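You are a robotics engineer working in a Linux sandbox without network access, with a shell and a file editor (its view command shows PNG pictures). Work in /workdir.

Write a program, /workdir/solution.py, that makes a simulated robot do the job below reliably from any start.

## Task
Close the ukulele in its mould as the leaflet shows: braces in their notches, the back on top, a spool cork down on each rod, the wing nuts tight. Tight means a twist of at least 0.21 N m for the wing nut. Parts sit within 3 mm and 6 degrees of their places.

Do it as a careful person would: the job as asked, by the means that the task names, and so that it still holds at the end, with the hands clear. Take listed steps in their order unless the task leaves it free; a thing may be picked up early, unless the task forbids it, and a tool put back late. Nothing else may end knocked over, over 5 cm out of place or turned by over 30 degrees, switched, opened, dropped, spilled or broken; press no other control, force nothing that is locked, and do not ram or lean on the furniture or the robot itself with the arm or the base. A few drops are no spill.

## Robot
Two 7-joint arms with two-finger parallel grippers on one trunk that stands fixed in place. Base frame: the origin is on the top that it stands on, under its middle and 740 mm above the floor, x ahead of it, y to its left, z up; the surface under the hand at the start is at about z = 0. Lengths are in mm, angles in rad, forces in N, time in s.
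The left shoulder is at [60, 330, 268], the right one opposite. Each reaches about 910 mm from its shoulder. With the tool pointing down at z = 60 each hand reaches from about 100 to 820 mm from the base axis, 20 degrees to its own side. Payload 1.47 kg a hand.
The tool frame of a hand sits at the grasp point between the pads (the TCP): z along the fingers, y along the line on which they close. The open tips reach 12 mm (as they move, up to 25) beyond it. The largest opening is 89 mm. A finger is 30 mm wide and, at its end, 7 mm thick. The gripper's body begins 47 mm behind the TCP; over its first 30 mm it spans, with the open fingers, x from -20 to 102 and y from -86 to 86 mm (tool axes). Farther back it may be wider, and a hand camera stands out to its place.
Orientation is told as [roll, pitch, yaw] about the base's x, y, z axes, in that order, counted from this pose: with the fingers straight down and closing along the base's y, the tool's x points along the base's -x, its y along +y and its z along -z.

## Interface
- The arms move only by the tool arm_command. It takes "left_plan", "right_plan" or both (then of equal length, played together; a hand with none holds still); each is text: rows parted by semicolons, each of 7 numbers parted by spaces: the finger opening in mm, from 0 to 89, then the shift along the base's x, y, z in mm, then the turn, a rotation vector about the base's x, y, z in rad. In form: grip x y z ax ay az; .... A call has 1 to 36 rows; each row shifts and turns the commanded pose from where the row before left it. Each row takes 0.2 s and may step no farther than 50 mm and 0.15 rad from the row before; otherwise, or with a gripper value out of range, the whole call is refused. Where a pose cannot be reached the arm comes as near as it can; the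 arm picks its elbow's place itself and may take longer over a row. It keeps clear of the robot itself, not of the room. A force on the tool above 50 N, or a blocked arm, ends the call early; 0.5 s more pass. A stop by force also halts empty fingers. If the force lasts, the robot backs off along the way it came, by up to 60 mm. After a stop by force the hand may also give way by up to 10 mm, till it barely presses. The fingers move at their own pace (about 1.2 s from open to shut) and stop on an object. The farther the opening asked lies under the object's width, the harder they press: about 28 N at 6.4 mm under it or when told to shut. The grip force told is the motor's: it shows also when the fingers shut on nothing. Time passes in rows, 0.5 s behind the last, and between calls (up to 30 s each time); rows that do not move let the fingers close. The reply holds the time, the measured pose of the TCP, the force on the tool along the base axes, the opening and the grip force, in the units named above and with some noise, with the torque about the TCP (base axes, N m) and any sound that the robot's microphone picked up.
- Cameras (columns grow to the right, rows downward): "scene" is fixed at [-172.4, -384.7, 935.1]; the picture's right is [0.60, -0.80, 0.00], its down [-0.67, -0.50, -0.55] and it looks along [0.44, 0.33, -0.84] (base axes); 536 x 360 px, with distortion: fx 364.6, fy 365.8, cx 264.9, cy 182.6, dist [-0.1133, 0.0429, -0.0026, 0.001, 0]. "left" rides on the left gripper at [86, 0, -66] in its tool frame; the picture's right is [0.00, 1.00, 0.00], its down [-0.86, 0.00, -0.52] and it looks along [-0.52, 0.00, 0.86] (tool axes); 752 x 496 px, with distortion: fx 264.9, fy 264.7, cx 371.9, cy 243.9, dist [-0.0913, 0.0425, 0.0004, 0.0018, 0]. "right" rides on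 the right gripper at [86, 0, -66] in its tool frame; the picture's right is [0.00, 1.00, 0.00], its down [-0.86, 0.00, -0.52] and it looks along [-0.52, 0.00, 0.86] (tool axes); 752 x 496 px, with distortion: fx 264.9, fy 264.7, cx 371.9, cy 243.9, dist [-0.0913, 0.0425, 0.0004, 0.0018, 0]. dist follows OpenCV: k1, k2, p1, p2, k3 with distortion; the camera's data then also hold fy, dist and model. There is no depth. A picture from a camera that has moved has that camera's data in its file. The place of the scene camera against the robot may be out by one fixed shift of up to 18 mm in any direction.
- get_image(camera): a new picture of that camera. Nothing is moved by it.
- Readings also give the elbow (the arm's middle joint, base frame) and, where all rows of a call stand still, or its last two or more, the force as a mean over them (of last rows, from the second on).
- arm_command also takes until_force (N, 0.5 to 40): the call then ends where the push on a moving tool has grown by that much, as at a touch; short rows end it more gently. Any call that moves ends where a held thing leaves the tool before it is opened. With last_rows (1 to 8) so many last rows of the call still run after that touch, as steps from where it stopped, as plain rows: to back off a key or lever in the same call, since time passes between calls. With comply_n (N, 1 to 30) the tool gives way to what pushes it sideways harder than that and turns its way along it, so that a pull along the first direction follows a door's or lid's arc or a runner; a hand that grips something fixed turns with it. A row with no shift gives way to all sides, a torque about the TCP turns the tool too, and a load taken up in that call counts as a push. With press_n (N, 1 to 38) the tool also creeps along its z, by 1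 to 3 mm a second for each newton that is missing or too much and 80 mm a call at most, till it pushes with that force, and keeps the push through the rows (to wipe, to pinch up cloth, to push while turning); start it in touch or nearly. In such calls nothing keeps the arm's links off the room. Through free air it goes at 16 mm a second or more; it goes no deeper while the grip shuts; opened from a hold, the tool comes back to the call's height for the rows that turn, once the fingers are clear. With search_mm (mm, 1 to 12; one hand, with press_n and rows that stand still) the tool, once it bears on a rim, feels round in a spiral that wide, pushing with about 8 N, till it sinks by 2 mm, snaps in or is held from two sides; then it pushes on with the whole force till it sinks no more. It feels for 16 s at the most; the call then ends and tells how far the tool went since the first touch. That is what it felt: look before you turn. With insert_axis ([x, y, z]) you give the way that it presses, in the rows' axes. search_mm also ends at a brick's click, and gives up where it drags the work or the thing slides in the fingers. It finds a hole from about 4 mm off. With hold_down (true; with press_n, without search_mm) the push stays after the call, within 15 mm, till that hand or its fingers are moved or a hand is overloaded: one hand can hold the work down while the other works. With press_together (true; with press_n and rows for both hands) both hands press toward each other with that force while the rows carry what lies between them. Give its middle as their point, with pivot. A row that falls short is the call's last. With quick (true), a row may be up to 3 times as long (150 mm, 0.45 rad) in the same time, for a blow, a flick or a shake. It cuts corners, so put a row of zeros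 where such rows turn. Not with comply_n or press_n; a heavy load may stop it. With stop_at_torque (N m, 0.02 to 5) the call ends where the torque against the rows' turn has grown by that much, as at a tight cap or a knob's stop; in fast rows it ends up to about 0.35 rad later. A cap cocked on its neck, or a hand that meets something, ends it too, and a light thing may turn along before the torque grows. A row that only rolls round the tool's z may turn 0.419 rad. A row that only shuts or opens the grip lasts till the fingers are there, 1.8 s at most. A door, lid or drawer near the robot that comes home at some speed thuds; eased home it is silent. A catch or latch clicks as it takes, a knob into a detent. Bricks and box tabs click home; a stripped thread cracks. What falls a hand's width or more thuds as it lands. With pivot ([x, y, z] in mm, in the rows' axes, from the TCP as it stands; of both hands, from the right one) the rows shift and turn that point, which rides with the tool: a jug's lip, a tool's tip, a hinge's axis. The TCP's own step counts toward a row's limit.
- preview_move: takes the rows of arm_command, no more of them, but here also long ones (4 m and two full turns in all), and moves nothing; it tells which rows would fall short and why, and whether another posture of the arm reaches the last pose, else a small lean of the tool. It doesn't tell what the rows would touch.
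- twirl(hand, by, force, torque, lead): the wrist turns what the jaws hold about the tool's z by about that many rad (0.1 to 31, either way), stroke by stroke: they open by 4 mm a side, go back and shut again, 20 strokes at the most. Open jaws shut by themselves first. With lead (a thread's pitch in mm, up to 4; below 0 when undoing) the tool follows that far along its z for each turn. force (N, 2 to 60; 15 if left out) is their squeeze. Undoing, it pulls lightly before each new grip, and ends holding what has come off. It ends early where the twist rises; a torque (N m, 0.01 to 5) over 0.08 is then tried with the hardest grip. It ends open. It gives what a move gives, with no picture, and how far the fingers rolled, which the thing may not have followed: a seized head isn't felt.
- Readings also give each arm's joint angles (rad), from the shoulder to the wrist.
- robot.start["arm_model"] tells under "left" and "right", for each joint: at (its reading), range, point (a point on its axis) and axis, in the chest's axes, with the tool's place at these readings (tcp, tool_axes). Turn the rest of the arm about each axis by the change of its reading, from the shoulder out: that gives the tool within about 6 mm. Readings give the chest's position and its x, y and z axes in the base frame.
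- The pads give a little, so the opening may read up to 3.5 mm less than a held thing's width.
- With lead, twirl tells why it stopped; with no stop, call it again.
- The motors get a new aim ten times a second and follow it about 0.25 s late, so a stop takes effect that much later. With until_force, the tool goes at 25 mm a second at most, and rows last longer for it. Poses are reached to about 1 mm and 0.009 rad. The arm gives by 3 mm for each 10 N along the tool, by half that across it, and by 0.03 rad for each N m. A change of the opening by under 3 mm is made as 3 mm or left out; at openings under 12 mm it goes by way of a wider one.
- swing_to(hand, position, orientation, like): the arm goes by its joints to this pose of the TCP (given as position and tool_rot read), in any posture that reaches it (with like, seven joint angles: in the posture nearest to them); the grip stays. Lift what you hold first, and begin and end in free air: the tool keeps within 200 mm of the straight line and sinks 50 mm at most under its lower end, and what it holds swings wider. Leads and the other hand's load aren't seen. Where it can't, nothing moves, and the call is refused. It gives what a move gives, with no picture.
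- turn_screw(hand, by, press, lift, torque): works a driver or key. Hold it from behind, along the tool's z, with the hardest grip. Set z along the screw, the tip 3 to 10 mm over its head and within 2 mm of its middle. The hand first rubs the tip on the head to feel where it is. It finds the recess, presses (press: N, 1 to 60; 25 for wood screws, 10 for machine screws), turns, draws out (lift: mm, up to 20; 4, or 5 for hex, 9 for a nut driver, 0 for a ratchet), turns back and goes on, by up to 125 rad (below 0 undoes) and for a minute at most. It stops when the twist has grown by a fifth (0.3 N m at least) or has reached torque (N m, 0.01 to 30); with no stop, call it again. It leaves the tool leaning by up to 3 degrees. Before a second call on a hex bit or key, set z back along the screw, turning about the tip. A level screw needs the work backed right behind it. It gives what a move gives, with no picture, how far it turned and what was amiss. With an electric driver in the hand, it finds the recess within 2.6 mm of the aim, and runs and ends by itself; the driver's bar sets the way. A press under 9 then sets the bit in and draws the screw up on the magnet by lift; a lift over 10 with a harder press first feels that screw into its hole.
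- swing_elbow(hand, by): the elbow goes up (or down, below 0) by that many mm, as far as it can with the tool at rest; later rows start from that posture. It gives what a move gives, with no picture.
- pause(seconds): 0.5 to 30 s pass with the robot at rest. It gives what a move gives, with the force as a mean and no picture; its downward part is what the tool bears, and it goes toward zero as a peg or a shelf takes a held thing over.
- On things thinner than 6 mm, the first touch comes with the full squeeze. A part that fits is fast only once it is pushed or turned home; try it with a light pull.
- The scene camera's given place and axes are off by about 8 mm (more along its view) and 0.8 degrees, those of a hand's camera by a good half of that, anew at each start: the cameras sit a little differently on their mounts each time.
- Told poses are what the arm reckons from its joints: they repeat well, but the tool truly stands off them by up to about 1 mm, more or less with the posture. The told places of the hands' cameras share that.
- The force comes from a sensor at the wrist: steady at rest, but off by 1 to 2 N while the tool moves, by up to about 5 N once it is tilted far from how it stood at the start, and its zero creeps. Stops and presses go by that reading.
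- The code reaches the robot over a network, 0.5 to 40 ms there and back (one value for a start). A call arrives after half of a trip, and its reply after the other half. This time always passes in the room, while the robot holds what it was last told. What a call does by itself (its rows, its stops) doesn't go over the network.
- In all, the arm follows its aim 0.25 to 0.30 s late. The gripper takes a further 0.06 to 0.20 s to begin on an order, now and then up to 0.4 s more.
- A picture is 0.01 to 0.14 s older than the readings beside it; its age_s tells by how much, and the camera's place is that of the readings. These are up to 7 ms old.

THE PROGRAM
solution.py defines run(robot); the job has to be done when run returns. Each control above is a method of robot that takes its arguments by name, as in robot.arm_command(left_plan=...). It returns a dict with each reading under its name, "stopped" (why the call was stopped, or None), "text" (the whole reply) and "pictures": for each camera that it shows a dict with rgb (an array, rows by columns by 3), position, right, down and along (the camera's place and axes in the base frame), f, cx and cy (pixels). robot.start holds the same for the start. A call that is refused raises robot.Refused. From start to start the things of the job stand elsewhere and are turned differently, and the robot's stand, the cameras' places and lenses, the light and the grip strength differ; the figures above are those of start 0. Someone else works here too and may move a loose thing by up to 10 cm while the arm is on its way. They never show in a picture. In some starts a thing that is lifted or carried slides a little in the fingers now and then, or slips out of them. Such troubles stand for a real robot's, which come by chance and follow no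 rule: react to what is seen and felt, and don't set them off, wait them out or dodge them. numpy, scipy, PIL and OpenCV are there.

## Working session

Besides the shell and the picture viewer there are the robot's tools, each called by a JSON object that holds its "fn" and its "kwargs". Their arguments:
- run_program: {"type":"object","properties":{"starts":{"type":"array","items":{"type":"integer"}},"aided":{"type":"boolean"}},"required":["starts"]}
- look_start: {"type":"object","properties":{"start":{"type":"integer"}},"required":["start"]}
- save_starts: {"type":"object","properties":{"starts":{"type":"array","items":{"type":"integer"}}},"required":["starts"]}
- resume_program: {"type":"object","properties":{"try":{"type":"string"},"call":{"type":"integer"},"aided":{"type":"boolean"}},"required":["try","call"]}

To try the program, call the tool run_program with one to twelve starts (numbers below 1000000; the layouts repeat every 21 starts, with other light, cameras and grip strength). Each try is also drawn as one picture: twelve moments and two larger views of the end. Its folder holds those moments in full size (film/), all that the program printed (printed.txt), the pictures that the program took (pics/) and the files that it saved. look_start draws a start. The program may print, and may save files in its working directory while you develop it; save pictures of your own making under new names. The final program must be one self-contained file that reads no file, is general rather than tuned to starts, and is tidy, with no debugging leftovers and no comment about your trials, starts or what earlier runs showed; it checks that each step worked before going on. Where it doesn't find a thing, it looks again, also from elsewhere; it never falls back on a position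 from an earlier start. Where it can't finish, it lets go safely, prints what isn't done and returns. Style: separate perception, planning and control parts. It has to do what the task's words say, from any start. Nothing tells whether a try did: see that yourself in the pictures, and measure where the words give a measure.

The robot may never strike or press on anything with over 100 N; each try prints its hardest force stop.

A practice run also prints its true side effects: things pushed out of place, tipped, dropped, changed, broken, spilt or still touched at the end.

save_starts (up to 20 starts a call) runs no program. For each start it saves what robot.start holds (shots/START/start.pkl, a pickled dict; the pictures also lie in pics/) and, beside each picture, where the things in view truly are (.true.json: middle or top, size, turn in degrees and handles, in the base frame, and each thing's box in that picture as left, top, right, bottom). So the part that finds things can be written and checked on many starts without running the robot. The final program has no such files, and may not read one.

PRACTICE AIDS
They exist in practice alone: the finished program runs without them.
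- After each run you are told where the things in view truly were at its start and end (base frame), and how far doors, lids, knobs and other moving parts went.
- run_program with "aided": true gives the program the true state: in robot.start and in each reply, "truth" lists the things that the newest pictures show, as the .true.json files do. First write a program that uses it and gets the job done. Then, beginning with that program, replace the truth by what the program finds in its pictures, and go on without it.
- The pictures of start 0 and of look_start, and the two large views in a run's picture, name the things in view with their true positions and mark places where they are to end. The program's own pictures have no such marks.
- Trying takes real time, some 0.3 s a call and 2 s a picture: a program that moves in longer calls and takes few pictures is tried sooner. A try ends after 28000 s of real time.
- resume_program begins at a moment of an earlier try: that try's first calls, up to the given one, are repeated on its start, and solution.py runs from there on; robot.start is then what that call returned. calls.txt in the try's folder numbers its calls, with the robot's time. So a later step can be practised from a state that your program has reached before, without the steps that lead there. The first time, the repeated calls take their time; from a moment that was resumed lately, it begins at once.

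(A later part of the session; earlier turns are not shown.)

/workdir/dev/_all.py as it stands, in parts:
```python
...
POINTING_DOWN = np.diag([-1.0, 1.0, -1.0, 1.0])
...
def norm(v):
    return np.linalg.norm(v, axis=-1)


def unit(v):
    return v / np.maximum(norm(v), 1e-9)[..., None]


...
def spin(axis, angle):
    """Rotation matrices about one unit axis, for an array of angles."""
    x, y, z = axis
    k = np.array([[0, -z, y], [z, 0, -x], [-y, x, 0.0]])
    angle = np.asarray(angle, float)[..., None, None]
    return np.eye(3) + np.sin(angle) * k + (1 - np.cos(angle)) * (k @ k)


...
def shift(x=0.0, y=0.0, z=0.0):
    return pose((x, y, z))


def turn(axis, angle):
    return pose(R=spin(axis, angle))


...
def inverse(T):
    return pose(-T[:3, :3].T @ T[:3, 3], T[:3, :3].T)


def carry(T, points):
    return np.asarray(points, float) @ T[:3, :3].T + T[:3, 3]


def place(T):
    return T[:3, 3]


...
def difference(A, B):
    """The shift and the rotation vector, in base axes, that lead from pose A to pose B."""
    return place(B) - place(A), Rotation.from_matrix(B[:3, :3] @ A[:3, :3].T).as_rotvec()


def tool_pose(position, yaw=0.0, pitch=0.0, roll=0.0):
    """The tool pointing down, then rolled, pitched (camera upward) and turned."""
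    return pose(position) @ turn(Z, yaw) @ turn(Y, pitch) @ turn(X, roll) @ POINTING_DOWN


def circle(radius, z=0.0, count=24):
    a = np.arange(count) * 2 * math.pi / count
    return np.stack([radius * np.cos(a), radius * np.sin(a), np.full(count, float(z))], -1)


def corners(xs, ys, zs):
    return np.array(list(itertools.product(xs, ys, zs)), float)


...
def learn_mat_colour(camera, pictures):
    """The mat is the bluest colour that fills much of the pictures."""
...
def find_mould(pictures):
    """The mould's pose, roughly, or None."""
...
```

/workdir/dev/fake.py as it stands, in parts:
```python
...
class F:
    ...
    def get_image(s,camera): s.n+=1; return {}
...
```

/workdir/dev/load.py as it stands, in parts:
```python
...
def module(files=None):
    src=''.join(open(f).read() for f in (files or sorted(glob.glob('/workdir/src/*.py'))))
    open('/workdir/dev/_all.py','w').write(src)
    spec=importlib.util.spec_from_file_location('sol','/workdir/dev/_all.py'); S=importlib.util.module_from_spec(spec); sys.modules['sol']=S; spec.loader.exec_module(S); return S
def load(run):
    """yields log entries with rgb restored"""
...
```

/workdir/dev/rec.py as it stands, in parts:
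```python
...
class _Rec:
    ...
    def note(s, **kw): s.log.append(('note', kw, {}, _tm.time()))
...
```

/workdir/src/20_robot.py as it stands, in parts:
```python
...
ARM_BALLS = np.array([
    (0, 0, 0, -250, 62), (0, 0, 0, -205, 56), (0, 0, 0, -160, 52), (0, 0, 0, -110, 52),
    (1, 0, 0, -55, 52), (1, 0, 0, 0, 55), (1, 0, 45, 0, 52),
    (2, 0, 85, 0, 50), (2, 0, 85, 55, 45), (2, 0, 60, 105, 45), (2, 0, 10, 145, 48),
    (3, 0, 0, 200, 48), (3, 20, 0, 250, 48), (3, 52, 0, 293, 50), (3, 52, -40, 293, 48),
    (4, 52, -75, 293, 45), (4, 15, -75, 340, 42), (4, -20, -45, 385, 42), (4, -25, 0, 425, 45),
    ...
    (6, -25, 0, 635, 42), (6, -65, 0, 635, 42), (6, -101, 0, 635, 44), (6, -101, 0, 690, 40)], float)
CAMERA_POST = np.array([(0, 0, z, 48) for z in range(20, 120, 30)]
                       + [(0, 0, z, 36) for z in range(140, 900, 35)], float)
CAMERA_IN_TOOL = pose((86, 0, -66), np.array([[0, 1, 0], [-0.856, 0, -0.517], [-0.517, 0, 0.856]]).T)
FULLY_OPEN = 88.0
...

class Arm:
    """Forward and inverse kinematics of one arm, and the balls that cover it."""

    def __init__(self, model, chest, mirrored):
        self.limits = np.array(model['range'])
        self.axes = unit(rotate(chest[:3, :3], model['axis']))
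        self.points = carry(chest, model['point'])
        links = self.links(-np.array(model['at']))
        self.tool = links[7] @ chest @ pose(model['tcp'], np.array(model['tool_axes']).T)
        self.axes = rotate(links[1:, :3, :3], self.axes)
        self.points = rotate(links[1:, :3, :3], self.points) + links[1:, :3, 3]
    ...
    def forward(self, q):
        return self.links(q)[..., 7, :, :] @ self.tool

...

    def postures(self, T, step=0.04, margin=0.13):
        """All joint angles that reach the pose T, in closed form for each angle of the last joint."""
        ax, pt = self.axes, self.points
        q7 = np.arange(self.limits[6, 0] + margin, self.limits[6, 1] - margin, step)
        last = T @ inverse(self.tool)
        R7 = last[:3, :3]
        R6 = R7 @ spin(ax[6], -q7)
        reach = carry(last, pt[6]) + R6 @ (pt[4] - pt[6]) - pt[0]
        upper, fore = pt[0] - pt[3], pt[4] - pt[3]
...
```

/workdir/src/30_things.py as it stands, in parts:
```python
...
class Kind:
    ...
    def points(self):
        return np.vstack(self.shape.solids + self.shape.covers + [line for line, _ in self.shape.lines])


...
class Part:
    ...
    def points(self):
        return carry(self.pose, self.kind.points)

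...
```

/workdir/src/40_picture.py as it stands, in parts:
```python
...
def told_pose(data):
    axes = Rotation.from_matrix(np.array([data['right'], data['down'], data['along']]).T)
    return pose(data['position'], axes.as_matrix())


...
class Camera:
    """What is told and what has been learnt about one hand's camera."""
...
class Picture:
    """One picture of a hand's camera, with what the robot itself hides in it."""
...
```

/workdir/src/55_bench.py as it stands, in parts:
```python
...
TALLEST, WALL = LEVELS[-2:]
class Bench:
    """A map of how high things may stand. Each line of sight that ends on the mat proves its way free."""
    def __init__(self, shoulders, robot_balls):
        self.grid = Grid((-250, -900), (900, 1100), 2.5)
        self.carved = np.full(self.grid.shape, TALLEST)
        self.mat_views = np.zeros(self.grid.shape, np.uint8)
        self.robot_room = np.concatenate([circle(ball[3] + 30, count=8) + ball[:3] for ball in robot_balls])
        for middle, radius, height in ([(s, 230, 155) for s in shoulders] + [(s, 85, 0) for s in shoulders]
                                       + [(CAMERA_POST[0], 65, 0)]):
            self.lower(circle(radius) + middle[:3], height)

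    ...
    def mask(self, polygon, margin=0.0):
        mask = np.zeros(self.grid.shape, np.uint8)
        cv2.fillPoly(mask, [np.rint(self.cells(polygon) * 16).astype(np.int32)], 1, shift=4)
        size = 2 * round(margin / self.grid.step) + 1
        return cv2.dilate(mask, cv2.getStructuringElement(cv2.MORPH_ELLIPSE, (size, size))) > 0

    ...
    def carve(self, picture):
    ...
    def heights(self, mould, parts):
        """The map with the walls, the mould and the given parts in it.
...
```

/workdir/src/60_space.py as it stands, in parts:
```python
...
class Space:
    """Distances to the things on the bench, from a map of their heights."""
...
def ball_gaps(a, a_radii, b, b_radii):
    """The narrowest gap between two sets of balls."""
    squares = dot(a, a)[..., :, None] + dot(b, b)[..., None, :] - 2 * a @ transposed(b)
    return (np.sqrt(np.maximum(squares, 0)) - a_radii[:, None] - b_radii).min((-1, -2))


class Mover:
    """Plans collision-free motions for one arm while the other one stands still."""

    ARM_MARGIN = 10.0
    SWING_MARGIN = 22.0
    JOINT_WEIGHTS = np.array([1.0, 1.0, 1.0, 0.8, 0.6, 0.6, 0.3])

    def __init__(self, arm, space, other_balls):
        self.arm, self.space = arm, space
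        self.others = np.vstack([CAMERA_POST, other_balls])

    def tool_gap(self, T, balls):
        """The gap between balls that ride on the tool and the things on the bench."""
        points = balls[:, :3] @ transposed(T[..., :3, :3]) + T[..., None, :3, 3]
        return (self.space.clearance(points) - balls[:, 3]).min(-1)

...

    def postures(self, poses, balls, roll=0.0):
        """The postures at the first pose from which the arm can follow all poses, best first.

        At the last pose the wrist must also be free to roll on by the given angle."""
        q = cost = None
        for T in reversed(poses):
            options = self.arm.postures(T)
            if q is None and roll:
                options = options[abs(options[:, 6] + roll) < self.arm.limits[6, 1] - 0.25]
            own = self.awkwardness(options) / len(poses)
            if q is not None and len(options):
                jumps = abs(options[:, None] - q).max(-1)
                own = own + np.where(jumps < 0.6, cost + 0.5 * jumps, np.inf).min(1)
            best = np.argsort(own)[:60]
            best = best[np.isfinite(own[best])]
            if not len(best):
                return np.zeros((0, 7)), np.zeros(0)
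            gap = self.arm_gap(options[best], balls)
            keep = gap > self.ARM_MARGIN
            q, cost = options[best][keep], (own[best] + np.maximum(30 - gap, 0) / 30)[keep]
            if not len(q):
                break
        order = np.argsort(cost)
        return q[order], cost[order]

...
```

View /workdir/v/a.png

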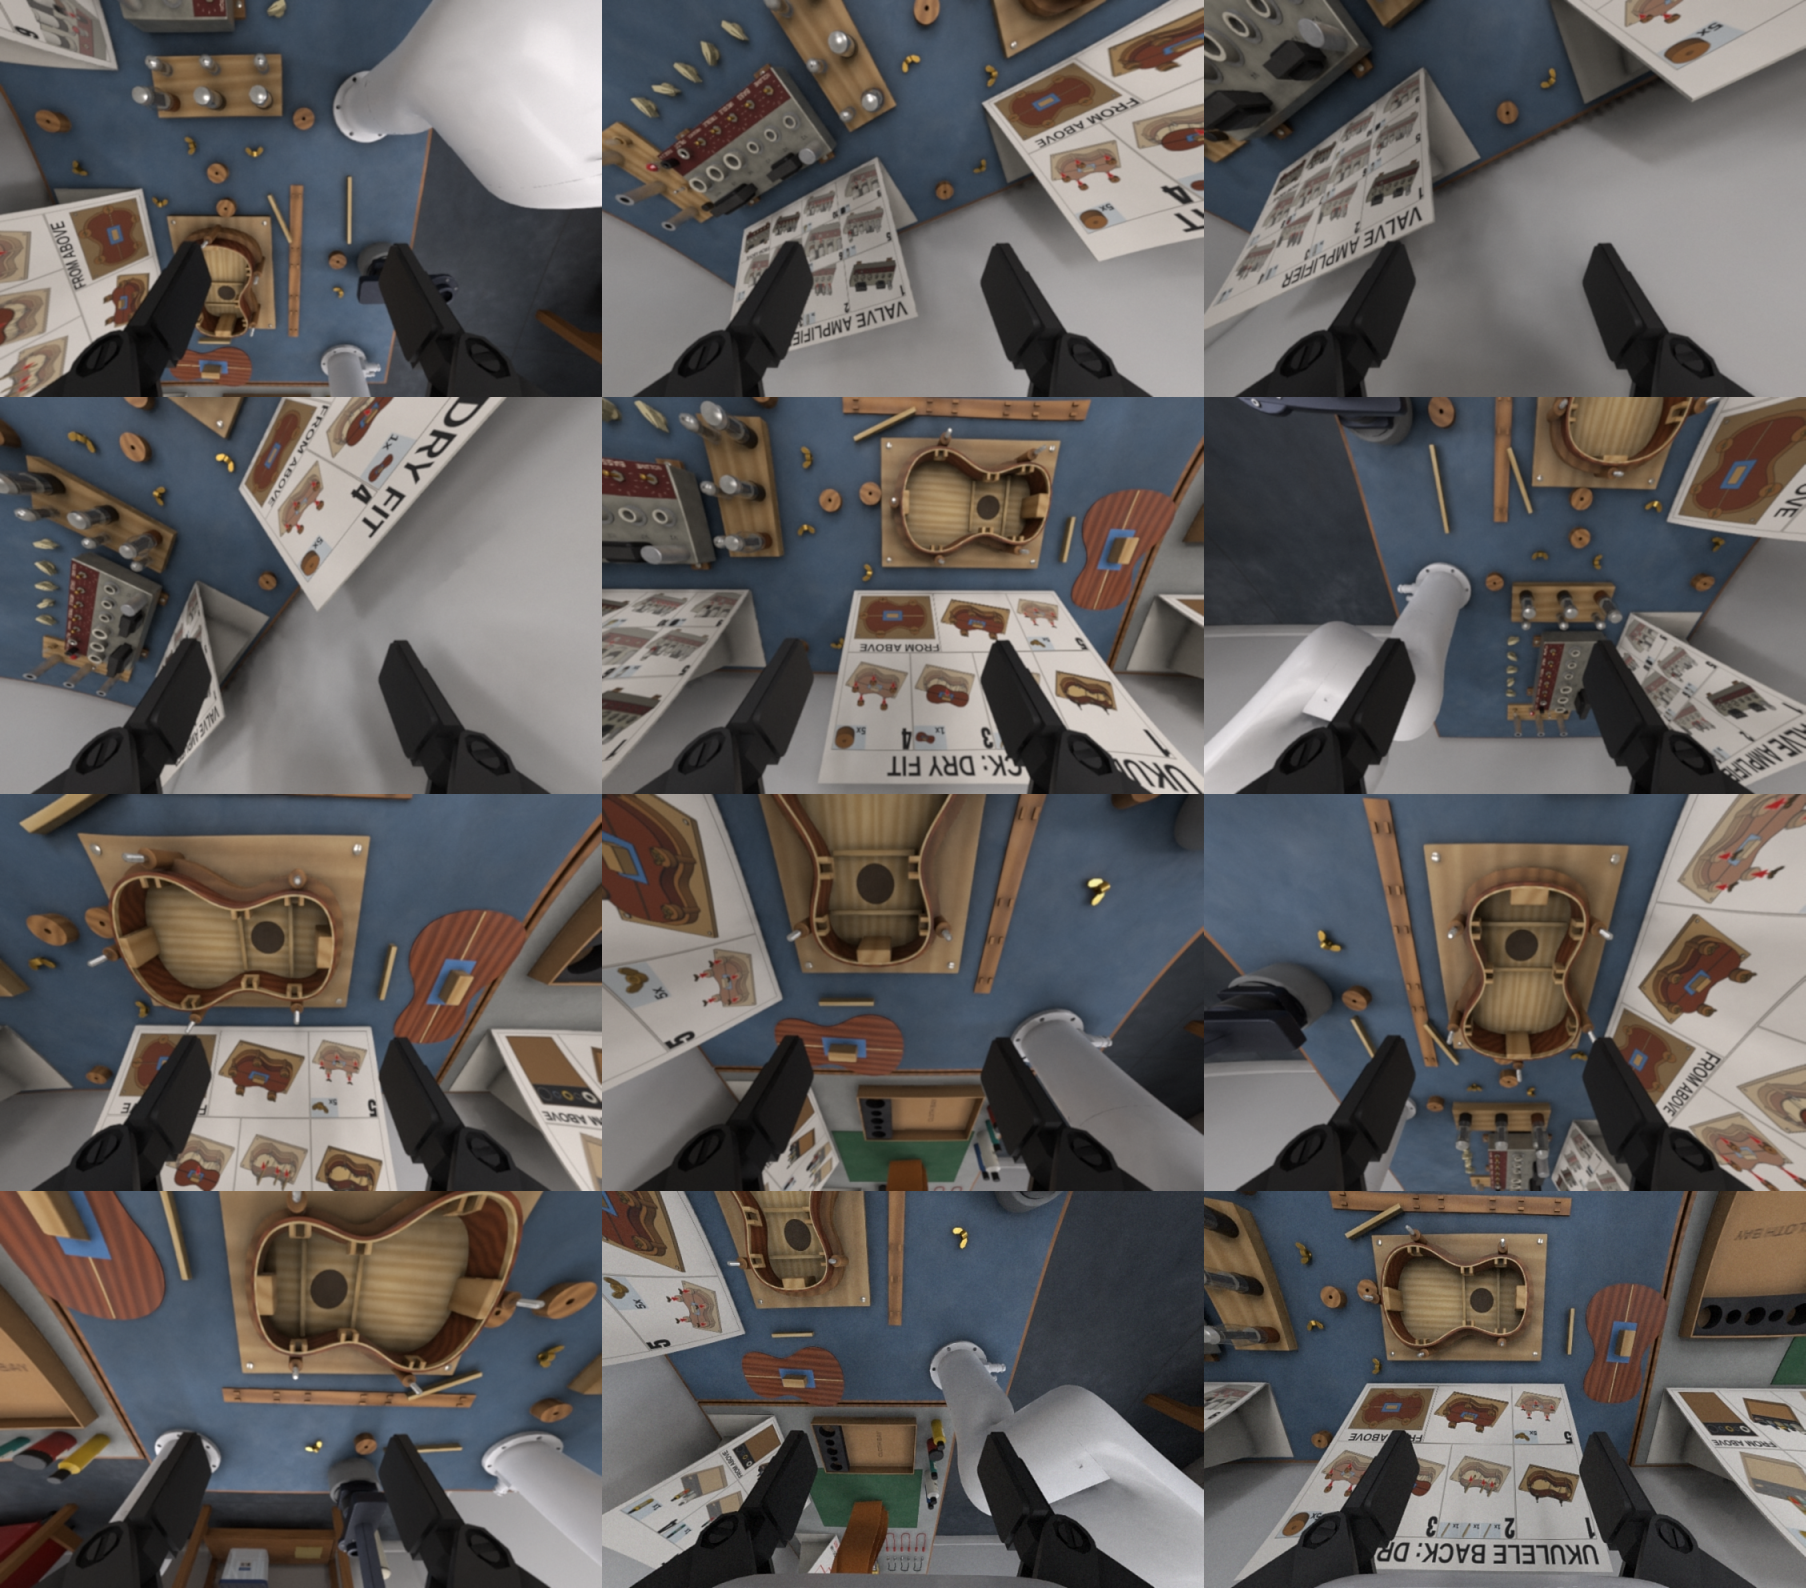

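```bash
cd /workdir; grep -h -o '"name": "brace rest[^}]*}' shots/*/pics/*.true.json | sort -u | head -5; cat runs/009_start8/printed.txt | head -20; python3 - <<'E'
import pickle
L=pickle.load(open('runs/009_start8/log.pkl','rb'))
for n,kw,r,t in L:
    if r.get('stopped'): print(n,r['stopped']); print(r['text'][:900]); break
print(L[0][2].keys())
print(L[0][2]['pictures']['left'])
print(L[0][2]['arm_model']['left']['range'])
E
cat dev/e5.py dev/lib1.py | cut -c1-220; grep -i -m5 "stop" runs/008_start0/printed.txt | cut -c1-250
```

```text
"name": "brace rest", "centre": [176.0, 43.0, 4.0], "size": [415.0, 26.0, 8.0], "yaw": -89.0, "tilt": 0, "foot_top_z": [0.0, 8.0], "box": [112, 203, 160, 295]}
"name": "brace rest", "centre": [176.0, 43.0, 4.0], "size": [415.0, 26.0, 8.0], "yaw": -89.0, "tilt": 0, "foot_top_z": [0.0, 8.0], "box": [123, -36, 234, -23]}
"name": "brace rest", "centre": [176.0, 43.0, 4.0], "size": [415.0, 26.0, 8.0], "yaw": -89.0, "tilt": 0, "foot_top_z": [0.0, 8.0], "box": [393, -22, 754, 38]}
swing right 2 [ 0.47 -0.31 -0.22  1.92 -0.22  1.67 -0.98] [ 0.48 -0.3  -0.22  1.92 -0.22  1.67 -0.97] 3.1 None
swing right 2 [ 0.02 -0.75 -0.68  1.98 -0.45  1.77 -2.64] [ 0.03 -0.76 -0.68  1.98 -0.46  1.77 -2.64] 2.7 None
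swing left 2 [ 0.16 -0.07  0.08  1.53 -0.07  1.42 -0.44] [ 0.06 -0.07  0.18  1.53 -0.06  1.42 -0.44] 4.2 None
swing left 2 [ 0.61 -0.35  0.01  2.4   0.    1.09 -2.52] [ 0.58 -0.35  0.04  2.4   0.01  1.09 -2.53] 3.1 None
time 101.7
real s 123 cpu 2
dict_keys(['stopped', 'text', 'time', 'left_position', 'left_tool_rot', 'left_contact_force', 'left_ft_torque', 'left_opening', 'left_finger_force', 'left_joint angles', 'left_elbow', 'right_position', 'right_tool_rot', 'right_contact_force', 'right_ft_torque', 'right_opening', 'right_finger_force', 'right_joint angles', 'right_elbow', 'chest position', 'chest axes', 'truth', 'pictures', 'arm_model'])
{'position': array([293.3,  95.9, 450.4]), 'right': array([-0.e+00,  1.e+00,  8.e-04]), 'down': array([ 8.554e-01, -4.000e-04,  5.180e-01]), 'along': array([ 5.180e-01,  6.000e-04, -8.554e-01]), 'f': 264.9, 'cx': 371.9, 'cy': 243.9, 'fy': 264.7, 'dist': array([-0.0913,  0.0425,  0.0004,  0.0018,  0.    ]), 'model': 'radial', 'age_s': 0.018, 'sum': 96623044}
[[-3.05433, 3.05433], [-2.02458, 2.05949], [-3.05433, 3.05433], [-0.05236, 3.15905], [-3.05433, 3.05433], [-1.65806, 3.10669], [-3.05433, 3.05433]]
def run(robot):
    b=Bot2(robot); h='right'
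    b.go(h,[500,-230,70]); b.pic(h,'121'); b.go(h,[520,-230,45]); b.pic(h,'121'); b.by(h,[0,0,120])
    R=rpy(0,0,D(-10))
    b.shut(h,46,False); b.swing(h,[466,-168,170],R,show=True); b.go(h,[466,-168,70]); b.go(h,[466,-168,30],step=15,show=True); b.shut(h,22); b.pic(h,'held')
    b.go(h,[466,-168,160],step=25)
    rod=np.array([217.9,35.3])
    b.go(h,[*rod,160],rpy(0,0,D(-90)));b.go(h,[*rod,134],show=True); b.pic(h,'over')
    b.go(h,[*rod,115],step=2,until_force=4,show=True); b.pic(h,'on')
    for k in range(3):
        r=robot.twirl(hand=h,by=20,lead=1.0,torque=0.3)
        print([l for l in r['text'].split('\n') if not l.startswith('left') and not l.startswith('chest')]); b.last=r; b.cmd[h]=b.pose(h)
        d=b.pic(h,'tw'); print([t for t in d['read']['truth'] if 'nut' in t['name']][:1])
        if r['stopped']: break
    b.shut(h,46); b.by(h,[0,0,50]); b.pic(h,'done'); b.tell('nut')
    for c,yaw,st,az,th in [((199,-119),-173,(455,-150),180,62)]:
        a=np.array([math.cos(D(yaw-90)),math.sin(D(yaw-90)),0]); R=rpy(0,0,D(yaw+90))
        hub=np.r_[c,7]-8.5*a
        p=hub+a*(12.5+8); p[2]=25.7
        b.shut(h,46,False); b.swing(h,[p[0],p[1],170],R,show=True); b.go(h,[p[0],p[1],70]); b.go(h,p+[0,0,0],step=15,show=True); b.shut(h,22); b.pic(h,'held')
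        inh=R.T@(hub-b.pose(h)[0]); print(inh)
        b.go(h,[p[0],p[1],170],step=25,show=True)
        R2=Rz(D(az))@Ry(D(th))@R0
        low=inh+[0,0,6.5]
        p2=np.r_[st,0]-R2@low
        b.swing(h,p2+[0,0,170],rpy(0,0,D(az)),show=True)
        b.swing(h,p2+[0,0,130],R2,show=True)
        b.go(h,p2+[0,0,8],step=25,show=True,until_force=8); print(b.last[h+'_joint angles'],b.last[h+'_elbow']);b.pic(h,'low')
        b.go(h,p2+[0,0,-3],step=2,until_force=2,show=True); b.pic(h,'down'); b.pic('scene')
        b.shut(h,44); b.pic(h,'open'); b.by(h,[0,0,130],step=20); b.tell('nut')
    b.save()
class Bot2(Bot):
    def __init__(s,robot):
        super().__init__(robot)
        am=robot.start.get('arm_model') or pickle.loads(AM)
        s.K={h:Kin(am[h],np.array([0,0,268.])) for h in('left','right')}
    def best(s,h,p,R,q7=None):
        Q=s.K[h].postures(np.array(p,float),R,step=.02)
        if not len(Q): print('no posture',h,p); return None
        Rs,ts=s.K[h].links(Q); el=apply(Rs[:,2],s.K[h].points[3])+ts[:,2]
        c=-el[:,2]/100+abs(Q[:,2])*.5+abs(Q[:,4])*.3+(0 if q7 is None else abs(Q[:,6]-q7))
        return Q[np.argsort(c)]
    def swing(s,h,p,R,q7=None,show=False):
        Q=s.best(h,p,R,q7); t=s.last['time']
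        if Q is None: return False
        tried=[]
        for q in Q:
            if any(abs(q-x).max()<.4 for x in tried): continue
            tried.append(q)
            try:
                s.last=s.r.swing_to(hand=h,position=[float(v) for v in p],orientation=Rot.from_matrix(R@R0).as_euler('xyz').tolist(),like=q.tolist())
                s.cmd[h]=(np.array(p,float),R)
                if show or s.last['stopped']: print('swing',h,p,s.last[h+'_position'],q.round(2),np.round(s.last[h+'_joint angles'],2),'t %.1f'%(s.last['time']-t),s.last['stopped'])
                return True
            except s.r.Refused as e:
                print('refused',h,p,q.round(2),e)
                if len(tried)>4: return False
    def by(s,h,d,**kw): return s.go(h,s.cmd[h][0]+d,**kw)
    def shut(s,h,g,show=True):
        s.go(h,grip=g)
        if show: print('grip',g,'->',s.last[h+'_opening'],s.last[h+'_finger_force'],s.last[h+'_contact_force'])
    def tell(s,name):
        r=s.r.get_image(camera='scene')
        print([(t['name'],t['centre'],t['yaw'],t['tilt'],t['foot_top_z']) for t in r.get('truth',[]) if name in t['name']])
def tip(w): return 12+math.sqrt(55**2-(35.465-(88.9-w)/2)**2)-42.04
MC=np.array([308.4,90.0]); D=math.radians
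go right [308.4 -41.1 118. ] -> [308.1 -40.1 130.6] err 12.6 0.005 F [-0.4, 0.5, -0.1] open 2.9 24.7 stopped in row 5 (right hand): the force on the tool changed by as much as was asked; the commanded pose now lies on the row's line, as far along as 
turn11 t 518.6 [308.2, -40.4, 120.4] 2.991 F [-0.1, 1.2, 0.0] T [-0.01, -0.11, -0.09] o 13.7 27.7 q7 0.941 stopped in row 8 (right hand): the torque grew by the amount asked; the commanded pose is  None
stops so far: 2, the hardest at 50 N
stopped in row 8 (right hand): the torque grew by the amount asked; the commanded pose is now the measured one
```

```bash
cd /workdir; cat > src/62_views.py <<'E'
# ======================================================================================
# Planning: where to look from, and where to wait
# ======================================================================================

def viewing(eye, target, yaw):
    """The tool pose that has the camera at the eye, with the clear part of its picture on the target."""
    sight = unit(np.asarray(target, float) - eye)
    T = pose(R=spin(unit(np.cross(sight, Z)), math.acos(-sight[2]))) @ tool_pose((0, 0, 0), yaw, 0.26)
    return shift(*(eye - carry(T, place(CAMERA_IN_TOOL)))) @ T


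def views_of(target, eye, yaw):
    """Tool poses that show a target, each with a cost for how far it strays from the wanted eye and yaw."""
    steps = [(0, 0, 0), (0, 0, 90)] + [step for radius in (70, 150, 260) for step in circle(radius, count=6)]
    return [(norm(np.array(step)) / 120 + abs(turned) / 1.5, viewing(np.add(eye, step), target, yaw + turned))
            for step in steps for turned in np.radians((0, 40, -40, 90, -90, 180))]


def survey_plan(mould, again):
    """Targets, eyes and yaws that cover the bench around the mould; they differ each time."""
    height, aside, yaw = (430, 0, 0.0) if not again else (350, 100 * (again % 2), 0.9 * again)
    for row, y in enumerate(np.arange(-420, 421, 210) + aside):
        columns = [(-220, yaw + math.pi / 2 * (-1) ** row), (60, yaw)] + [(230, yaw)] * (y < -100)
        for x, turned in columns[::(-1) ** row]:
            target = place(mould) + (x, y, 0)
            yield target, target + (-40 * (x > 100), 0, height), turned


def waiting_postures(mover):
    """Postures with the hand drawn in, all round the arm's foot."""
    found = []
    for radius, azimuth in itertools.product((260, 380), np.radians(range(-150, 180, 30))):
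        where = shift(*mover.arm.points[0]) @ turn(Z, azimuth) @ shift(radius, 0, 130)
        found += list(mover.postures([tool_pose(place(where), azimuth + math.pi)], OPEN_TOOL)[0][:1])
    return np.array(found).reshape(-1, 7)


E
cat > src/70_hand.py <<'E'
# ======================================================================================
# Control: one hand
# ======================================================================================

class Trouble(Exception):
    """A step went otherwise than planned."""


class Hand:
    """One arm with its gripper and its camera. A held part has its pose in the tool frame."""

    def __init__(self, robot, name, readings):
        self.robot, self.name, self.readings = robot, name, readings
        chest = pose(readings['chest position'], np.array(readings['chest axes']).T)
        self.arm = Arm(readings['arm_model'][name], chest, mirrored=name == 'left')
        self.camera = Camera(inverse(self.pose) @ told_pose(readings['pictures'][name]))
        self.grip = FULLY_OPEN
        self.held = None

    def reading(self, name):
        return np.array(self.readings[f'{self.name}_{name}'])

    @property
    def pose(self):
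        roll, pitch, yaw = self.reading('tool_rot')
        return tool_pose(self.reading('position'), yaw, pitch, roll)

    @property
    def joints(self):
        return self.reading('joint angles')

    @property
    def opening(self):
        return float(self.reading('opening'))

    @property
    def tool_balls(self):
        return np.vstack([tool_balls(self.opening)] + ([part_balls(self.held)] if self.held else []))

    @property
    def balls(self):
        return self.arm.all_balls(self.joints, self.tool_balls)

    def call(self, control, **arguments):
        """Runs one of the robot's controls; gives why it was stopped, or None."""
        try:
            self.readings.update(getattr(self.robot, control)(**arguments))
        except self.robot.Refused as refusal:
            raise Trouble(f'{control} was refused: {refusal}') from refusal
        return self.readings['stopped']

    def play(self, rows, **options):
        plan = '; '.join(' '.join(f'{value:.5f}' for value in (self.grip, *row)) for row in rows)
        return self.call('arm_command', **{self.name + '_plan': plan}, **options)

    def set_grip(self, opening):
        self.grip = opening
        self.play(np.zeros((1, 6)))

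    def glide(self, target, step=30.0, **options):
        """Moves along a straight line, so many mm a row; gives why it was stopped, or None."""
        offset, rotation = difference(self.pose, target)
        count = min(36, 1 + int(max(norm(offset) / step, norm(rotation) / 0.12)))
        return self.play([np.r_[offset, rotation] / count] * count, **options)

    def move_to(self, target, step=30.0, **options):
        """Glides to a pose that has to be reached."""
        stopped = self.glide(target, step, **options)
        offset, rotation = difference(self.pose, target)
        if stopped or norm(offset) > 4 or norm(rotation) > 0.05:
            raise Trouble(f'the {self.name} hand fell short: {stopped}')

    def rise(self, height, step=30.0):
        self.move_to(shift(z=height) @ self.pose, step)

    def swing(self, joints):
        T = self.arm.forward(joints)
        angles = Rotation.from_matrix((T @ POINTING_DOWN)[:3, :3]).as_euler('xyz')
        stopped = self.call('swing_to', hand=self.name, position=place(T).tolist(), orientation=angles.tolist(),
                            like=joints.tolist())
        if stopped:
            raise Trouble(f'the {self.name} arm was stopped: {stopped}')

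    def picture(self, other_balls):
        data = self.robot.get_image(camera=self.name)['pictures'][self.name]
        own_balls = self.balls[:len(ARM_BALLS)][self.arm.ball_links < 5]
        return Picture(data, self.camera, self.opening, np.vstack([CAMERA_POST, own_balls, other_balls]))


E
python3 - <<'E'
import re
p='src/20_robot.py'; s=open(p).read()
s=s.replace('''

class Arm:''','''

OPEN_TOOL = tool_balls(FULLY_OPEN)


def carry_balls(T, balls):
    return np.c_[carry(T, balls[:, :3]), balls[:, 3]]


class Arm:''')
s=s.replace('''    def postures(self, T, step''','''    def all_balls(self, q, on_tool):
        middles, T = self.balls(q)
        return np.vstack([np.c_[middles, ARM_BALLS[:, 4]], carry_balls(T, on_tool)])

    def postures(self, T, step''')
open(p,'w').write(s)
p='src/55_bench.py'; s=open(p).read()
s=s.replace('''        self.robot_room = np.concatenate([circle(ball[3] + 30, count=8) + ball[:3] for ball in robot_balls])
''','''        self.robot_room = np.concatenate([circle(ball[3] + 30, count=8) + ball[:3] for ball in robot_balls]
                                         + [corners((0, 520), (-450, 450), (0,))])
''')
open(p,'w').write(s)
E
cat > src/75_rig.py <<'E'
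# ======================================================================================
# Control: both arms, and looking around
# ======================================================================================

class Rig:
    """Moves the two arms over the bench and keeps what their cameras have found."""

    def __init__(self, robot):
        readings = dict(robot.start)
        self.hands = [Hand(robot, name, readings) for name in ('right', 'left')]
        self.rng = np.random.default_rng(0)
        self.start_balls = np.vstack([hand.balls for hand in self.hands])
        self.bench = self.blank_bench()
        self.mould = None
        self.parts = []
        self.space = None
        self.update_space()

    def blank_bench(self):
        return Bench([hand.arm.points[0] for hand in self.hands], self.start_balls)

    def update_space(self):
        self.space = Space(self.bench.grid, self.bench.heights(self.mould, self.parts))

    def other(self, hand):
        return self.hands[hand is self.hands[0]]

    def mover(self, hand):
        return Mover(hand.arm, self.space, self.other(hand).balls)

    def lone_mover(self, hand):
        """A mover that counts on the other arm to make way."""
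        return Mover(hand.arm, self.space, self.other(hand).balls[:len(ARM_BALLS)][:FIXED_BALLS])

    def swing(self, hand, joints):
        """Swings an arm along a free route; tells whether there was one."""
        for attempt in range(3):
            route = self.mover(hand).route(hand.joints, joints, hand.tool_balls, self.rng, direct=not attempt)
            if route is None:
                return False
            try:
                for q in route:
                    hand.swing(q)
                return True
            except Trouble:
                if hand.readings['stopped']:
                    raise
        return False

    def make_way(self, hand, balls, wanted):
        """Draws an arm in, so that it keeps the wanted gap to some balls if it can."""
        def gap(q):
            own = hand.arm.all_balls(q, hand.tool_balls)[FIXED_BALLS:]
            return min(wanted, ball_gaps(own[:, :3], own[:, 3], balls[:, :3], balls[:, 3]))

        present = gap(hand.joints)
        if present >= wanted:
            return
        mover = self.mover(hand)
        options = [q for q in waiting_postures(mover) if mover.gap(q, hand.tool_balls) > 35 and gap(q) > present + 5]
        options.sort(key=lambda q: abs(q[0]) / 2 + norm((q - hand.joints) * Mover.JOINT_WEIGHTS) / 4 - gap(q) / 20)
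        for q in options[:4]:
            if self.swing(hand, q):
                return

    def go(self, hand, joints, later=()):
        """Brings an arm into a posture; the other arm makes way for it and for the later postures."""
        needed = [hand.arm.all_balls(q, hand.tool_balls)[FIXED_BALLS:] for q in (joints, *later)]
        self.make_way(self.other(hand), np.vstack(needed), 70)
        if self.swing(hand, joints):
            return
        on_the_way = [hand.arm.all_balls(q, hand.tool_balls) for q in np.linspace(hand.joints, joints, 6)]
        self.make_way(self.other(hand), np.vstack(needed + on_the_way), 200)
        if not self.swing(hand, joints):
            raise Trouble(f'no way for the {hand.name} arm')

    def look(self, hand):
        return hand.picture(self.other(hand).balls)

    def view(self, hands, target, eye, yaw):
        """Pictures a target from about the given eye, with the first hand that suits; None if none can."""
        best = None
        for rank, hand in enumerate(hands):
            mover, balls = self.lone_mover(hand), hand.tool_balls
            for cost, T in sorted(views_of(target, eye, yaw), key=lambda view: view[0]):
                if best and best[0] < cost + rank + 0.5:
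                    break
                if mover.tool_gap(T, balls) > 30:
                    postures, costs = mover.postures([T], balls, margin=25)
                    costs = costs + cost + rank + 0.15 * norm((postures - hand.joints) * Mover.JOINT_WEIGHTS)
                    if len(costs) and (not best or costs.min() < best[0]):
                        best = costs.min(), hand, postures[costs.argmin()]
        if not best:
            return None
        _, hand, joints = best
        try:
            self.go(hand, joints)
        except Trouble:
            return None
        return self.look(hand)

    def chart(self, picture, pictures):
        if picture is not None:
            pictures.append(picture)
            self.bench.carve(picture)
            self.update_space()

    def find_the_mould(self):
        """First pictures from high up, along the bench until one shows the mould."""
        pictures = []
        for hand in self.hands:
            hand.rise(max(0, TALLEST + 70 - place(hand.pose)[2]))
        for turn_of, y in enumerate((-130, 150, -400, 450, 100, 650)):
            hand = self.hands[turn_of % 2]
            picture = self.view([hand], (300, y, 0), (300, y, 450), 0)
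            if picture is not None and not hand.camera.mat_colour.any():
                learn_mat_colour(hand.camera, [picture])
            self.chart(picture, pictures)
            self.mould = find_mould(pictures[-2:]) if turn_of else None
            if self.mould is not None:
                return pictures
        raise Trouble('the mould is not to be seen')

    def survey(self, again=0):
        """Pictures of the bench all round the mould, each taken by the nearer hand."""
        pictures = []
        for target, eye, yaw in survey_plan(self.mould, again):
            self.chart(self.view(self.hands[::1 if target[1] < 40 else -1], target, eye, yaw), pictures)
        return pictures

    def calibrate(self, pictures):
        """Looks at the mould from all sides to learn how each camera sits, then draws the map anew."""
        for hand in self.hands[::-1]:
            for yaw in np.radians((90, 0, -90, 180)):
                self.chart(self.view([hand], place(self.mould), place(self.mould) + (-30, 0, 300), yaw), pictures)
            own = [picture for picture in pictures if picture.camera is hand.camera]
            learn_mat_colour(hand.camera, own)
            hand.mould = calibrate(hand.camera, own, self.mould)
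        self.mould = min(self.hands, key=lambda hand: norm(hand.arm.points[0] - place(self.mould))).mould
        self.bench = self.blank_bench()
        for picture in pictures:
            self.bench.carve(picture)


E
python3 - <<'E'
p='/workdir/src/20_robot.py'; s=open(p).read()
s=s.replace("CAMERA_POST = ","FIXED_BALLS = 6\nCAMERA_POST = ",1); open(p,'w').write(s)
p='/workdir/src/60_space.py'; s=open(p).read()
s=s.replace("def postures(self, poses, balls, roll=0.0):","def postures(self, poses, balls, roll=0.0, margin=10.0):").replace("keep = gap > self.ARM_MARGIN","keep = gap > margin").replace("    ARM_MARGIN = 10.0\n","")
open(p,'w').write(s)
E
cat > dev/x2.py <<'E'
def run(robot):
    rig=Rig(robot); robot.note(tag='first')
    P=rig.find_the_mould(); robot.note(tag='survey')
    P+=rig.survey(); robot.note(tag='calib'); t=rig.hands[0].readings['time']
    rig.calibrate(P)
    print(len(P),t,rig.hands[0].readings['time'],[place(h.mould).round(1) for h in rig.hands])
E
cat > dev/fake2.py <<'E'
"""kinematic fake: pictures are stubbed; uses a rough true map"""
import sys,time; sys.path.insert(0,'dev')
from load import *
S=module()
MY={0:90,1:40,2:40,3:90,4:140,5:340,6:40,7:40,8:40,9:90,10:140,11:40,12:340,13:40,14:490,15:-10,16:140,17:540,18:90,19:140,20:40}
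class F:
    class Refused(Exception): pass
    def __init__(s,n):
        s.start=pickle.load(open(f'shots/{n}/start.pkl','rb')); s.st={k:v for k,v in s.start.items() if k!='pictures'}; s.n=0; s.sw=0
    def swing_to(s,hand,position,orientation,like): s.sw+=1; s.st[hand+'_joint angles']=like; s.st[hand+'_position']=position; s.st[hand+'_tool_rot']=orientation; return dict(s.st)
if __name__=='__main__':
  for n in map(int,sys.argv[1:]):
    f=F(n); rig=S.Rig(f); mx=308 if n in(0,15) else 358; t=time.time()
    rig.look=lambda h:(h.name,S.carry(h.pose,(86,0,-66)).round(),np.degrees(h.reading('tool_rot')).round(),h.joints.round(1))
    print(rig.view([rig.hands[0]],(300,-130,0),(300,-130,450),0)); print(rig.view([rig.hands[1]],(300,150,0),(300,150,450),0))
    rig.mould=S.shift(mx,MY[n]); rig.bench.mat_views[rig.bench.mask(S.corners((-40,mx+392),(MY[n]-1150,MY[n]+360),(0,))[[0,1,3,2]])]=1; rig.update_space()
    for tg,eye,yaw in S.survey_plan(rig.mould,0): print(eye,round(yaw,1),rig.view(rig.hands[::1 if tg[1]<40 else -1],tg,eye,yaw),f.sw)
    print(time.time()-t)
E
python3 dev/fake2.py 8 17
```

```text
('right', array([ 300., -130.,  450.]), array([-0., 15., -0.]), array([ 0.5, -0.2,  0. ,  1.8,  0.1,  1.7, -2.6]))
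('left', array([300., 150., 450.]), array([ 0., 15.,  0.]), array([ 0.5, -0.2, -0. ,  1.8,  0.1,  1.7, -2.7]))Traceback (most recent call last):
  File "/workdir/dev/fake2.py", line 17, in <module>
    for tg,eye,yaw in S.survey_plan(rig.mould,0): print(eye,round(yaw,1),rig.view(rig.hands[::1 if tg[1]<40 else -1],tg,eye,yaw),f.sw)
                      ~~~~~~~~~~~~~^^^^^^^^^^^^^
  File "/workdir/dev/_all.py", line 984, in survey_plan
    columns = [(-220, yaw + math.pi / 2 * (-1) ** row), (60, yaw)] + [(230, yaw)] * (y < -100)
                                                                     ~~~~~~~~~~~~~^~~~~~~~~~~~
TypeError: can't multiply sequence by non-int of type 'numpy.bool'
```

```bash
cd /workdir; sed -i 's/enumerate(np.arange(-420, 421, 210) + aside)/enumerate(range(aside - 420, aside + 421, 210))/' src/62_views.py; python3 dev/fake2.py 8 17 | cut -c1-200
```

```text
('right', array([ 300., -130.,  450.]), array([-0., 15., -0.]), array([ 0.5, -0.2,  0. ,  1.8,  0.1,  1.7, -2.6]))
('left', array([300., 150., 450.]), array([ 0., 15.,  0.]), array([ 0.5, -0.2, -0. ,  1.8,  0.1,  1.7, -2.7]))
[ 138. -380.  430.] 1.6 ('right', array([ 138., -380.,  430.]), array([-0., 15., 50.]), array([ 0.3, -1. , -0. ,  2.4, -0.1,  2. ,  2.6])) 8
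[ 418. -380.  430.] 0.0 ('right', array([ 418., -380.,  430.]), array([-0., 15., 40.]), array([-0. , -0.1,  0.1,  1.8, -0.1,  1.7,  2.5])) 9
[ 548. -380.  430.] 0.0 ('right', array([ 548., -380.,  430.]), array([-3., 11., 39.]), array([ 0. ,  0.4,  0.1,  1.2, -0.2,  1.7,  2.5])) 10
[ 548. -170.  430.] 0.0 ('right', array([ 548., -170.,  430.]), array([  3.,  11., -39.]), array([ 0.2,  0.4, -0.1,  1.2,  0.2,  1.7, -2.3])) 12
[ 418. -170.  430.] 0.0 ('right', array([ 418., -170.,  430.]), array([-0., 15., -0.]), array([ 0.1,  0.1,  0.2,  1.5,  0.1,  1.7, -2.8])) 13
[ 138. -170.  430.] -1.6 ('right', array([ 138., -170.,  430.]), array([ -0.,  15., -90.]), array([ 0.3, -1.4, -0. ,  2.6,  0.3,  1.9, -1.2])) 14
[138.  40. 430.] 1.6 ('left', array([138.,  40., 430.]), array([ 0., 15., 90.]), array([ 1.1, -1.1, -0. ,  2.5,  0.1,  1.4, -0.4])) 15
[418.  40. 430.] 0.0 ('left', array([418.,  40., 430.]), array([ 0., 15.,  0.]), array([ 0.6,  0.4, -0. ,  1.2,  0.1,  1.8, -2.6])) 16
[418. 250. 430.] 0.0 ('left', array([418., 250., 430.]), array([ 0., 15., 40.]), array([ 0.2, -0.1, -0.2,  1.8,  0.2,  1.6, -2.4])) 17
[138. 250. 430.] -1.6 ('left', array([138., 250., 430.]), array([ -0.,  15., -90.]), array([ 1. , -0.9,  0.1,  2.4, -0. ,  1.9,  2.6])) 18
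[138. 460. 430.] 1.6 ('left', array([173., 399., 430.]), array([ 5.,  7., 91.]), array([-0.9, -0.9, -0. ,  2.3, -0. ,  1.8, -2.5])) 19
[418. 460. 430.] 0.0 ('left', array([418., 460., 430.]), array([  0.,  15., -40.]), array([ 0. , -0.1, -0.1,  1.8, -0.2,  1.6,  2.4])) 20
1.1816866397857666
('right', array([ 300., -130.,  450.]), array([ 0., 15.,  0.]), array([-0. , -0.2,  0.5,  1.8,  0.2,  1.7, -2.7]))
('left', array([300., 150., 450.]), array([ 0., 15.,  0.]), array([ 0.5, -0.2, -0. ,  1.8,  0.1,  1.7, -2.7]))
[138. 120. 430.] 1.6 ('left', array([138., 120., 430.]), array([ 0., 15., 90.]), array([ 0.8, -1.3, -0. ,  2.6,  0.2,  1.7, -0.7])) 4
[418. 120. 430.] 0.0 ('left', array([418., 120., 430.]), array([ 0., 15.,  0.]), array([ 0.4,  0.2,  0.1,  1.4,  0.1,  1.7, -2.7])) 5
[548. 120. 430.] 0.0 ('left', array([548., 120., 430.]), array([-3., 11., 39.]), array([ 0.2,  0.4,  0.1,  1.1,  0.1,  1.7, -2.2])) 6
[548. 330. 430.] 0.0 ('left', array([548., 330., 430.]), array([-3., 11., 39.]), array([-0.2,  0.4,  0.1,  1.2,  0.1,  1.7, -2.6])) 7
[418. 330. 430.] 0.0 ('left', array([418., 330., 430.]), array([  0.,  15., -40.]), array([ 0.5, -0. , -0.3,  1.7, -0.1,  1.7,  2.6])) 8
[138. 330. 430.] -1.6 ('left', array([138., 330., 430.]), array([ -0.,  15., -90.]), array([ 1. , -1.1,  0. ,  2.4, -0.1,  2. ,  2.6])) 9
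[138. 540. 430.] 1.6 ('left', array([138., 540., 430.]), array([-0., 15., 90.]), array([-0.6, -0.5, -0.5,  2.1, -0.1,  1.7, -2.6])) 10
[418. 540. 430.] 0.0 ('left', array([418., 540., 430.]), array([ 0., 15.,  0.]), array([-0.3,  0.2, -0.1,  1.4, -0.1,  1.7,  2.7])) 11
[418. 750. 430.] 0.0 ('left', array([418., 750., 430.]), array([  0.,  15., -40.]), array([-0.6,  0.3, -0.1,  1.3, -0.2,  1.6,  1.8])) 12
[138. 750. 430.] -1.6 ('left', array([138., 750., 430.]), array([  0.,  15., -90.]), array([-1.3, -0.6, -0. ,  2.3, -0.1,  1.2,  0.3])) 13
[138. 960. 430.] 1.6 ('left', array([138., 960., 430.]), array([  -0.,   15., -180.]), array([-1.7,  0.7,  0.1,  0.7,  0.2,  1.7, -1.6])) 14
[418. 960. 430.] 0.0 ('left', array([418., 960., 430.]), array([  0.,  15., -90.]), array([-1. ,  0.6,  0. ,  1. , -0.2,  1.4,  0.6])) 15
1.0012125968933105
```

```bash
cd /workdir; cat > dev/mk.sh <<'E'
#!/bin/sh
# usage: mk.sh [extra.py]
cat src/*.py $1 dev/am2.py dev/rec.py > solution.py; python3 -m py_compile solution.py
E
sh dev/mk.sh dev/x2.py
```

```text
(no output)
```

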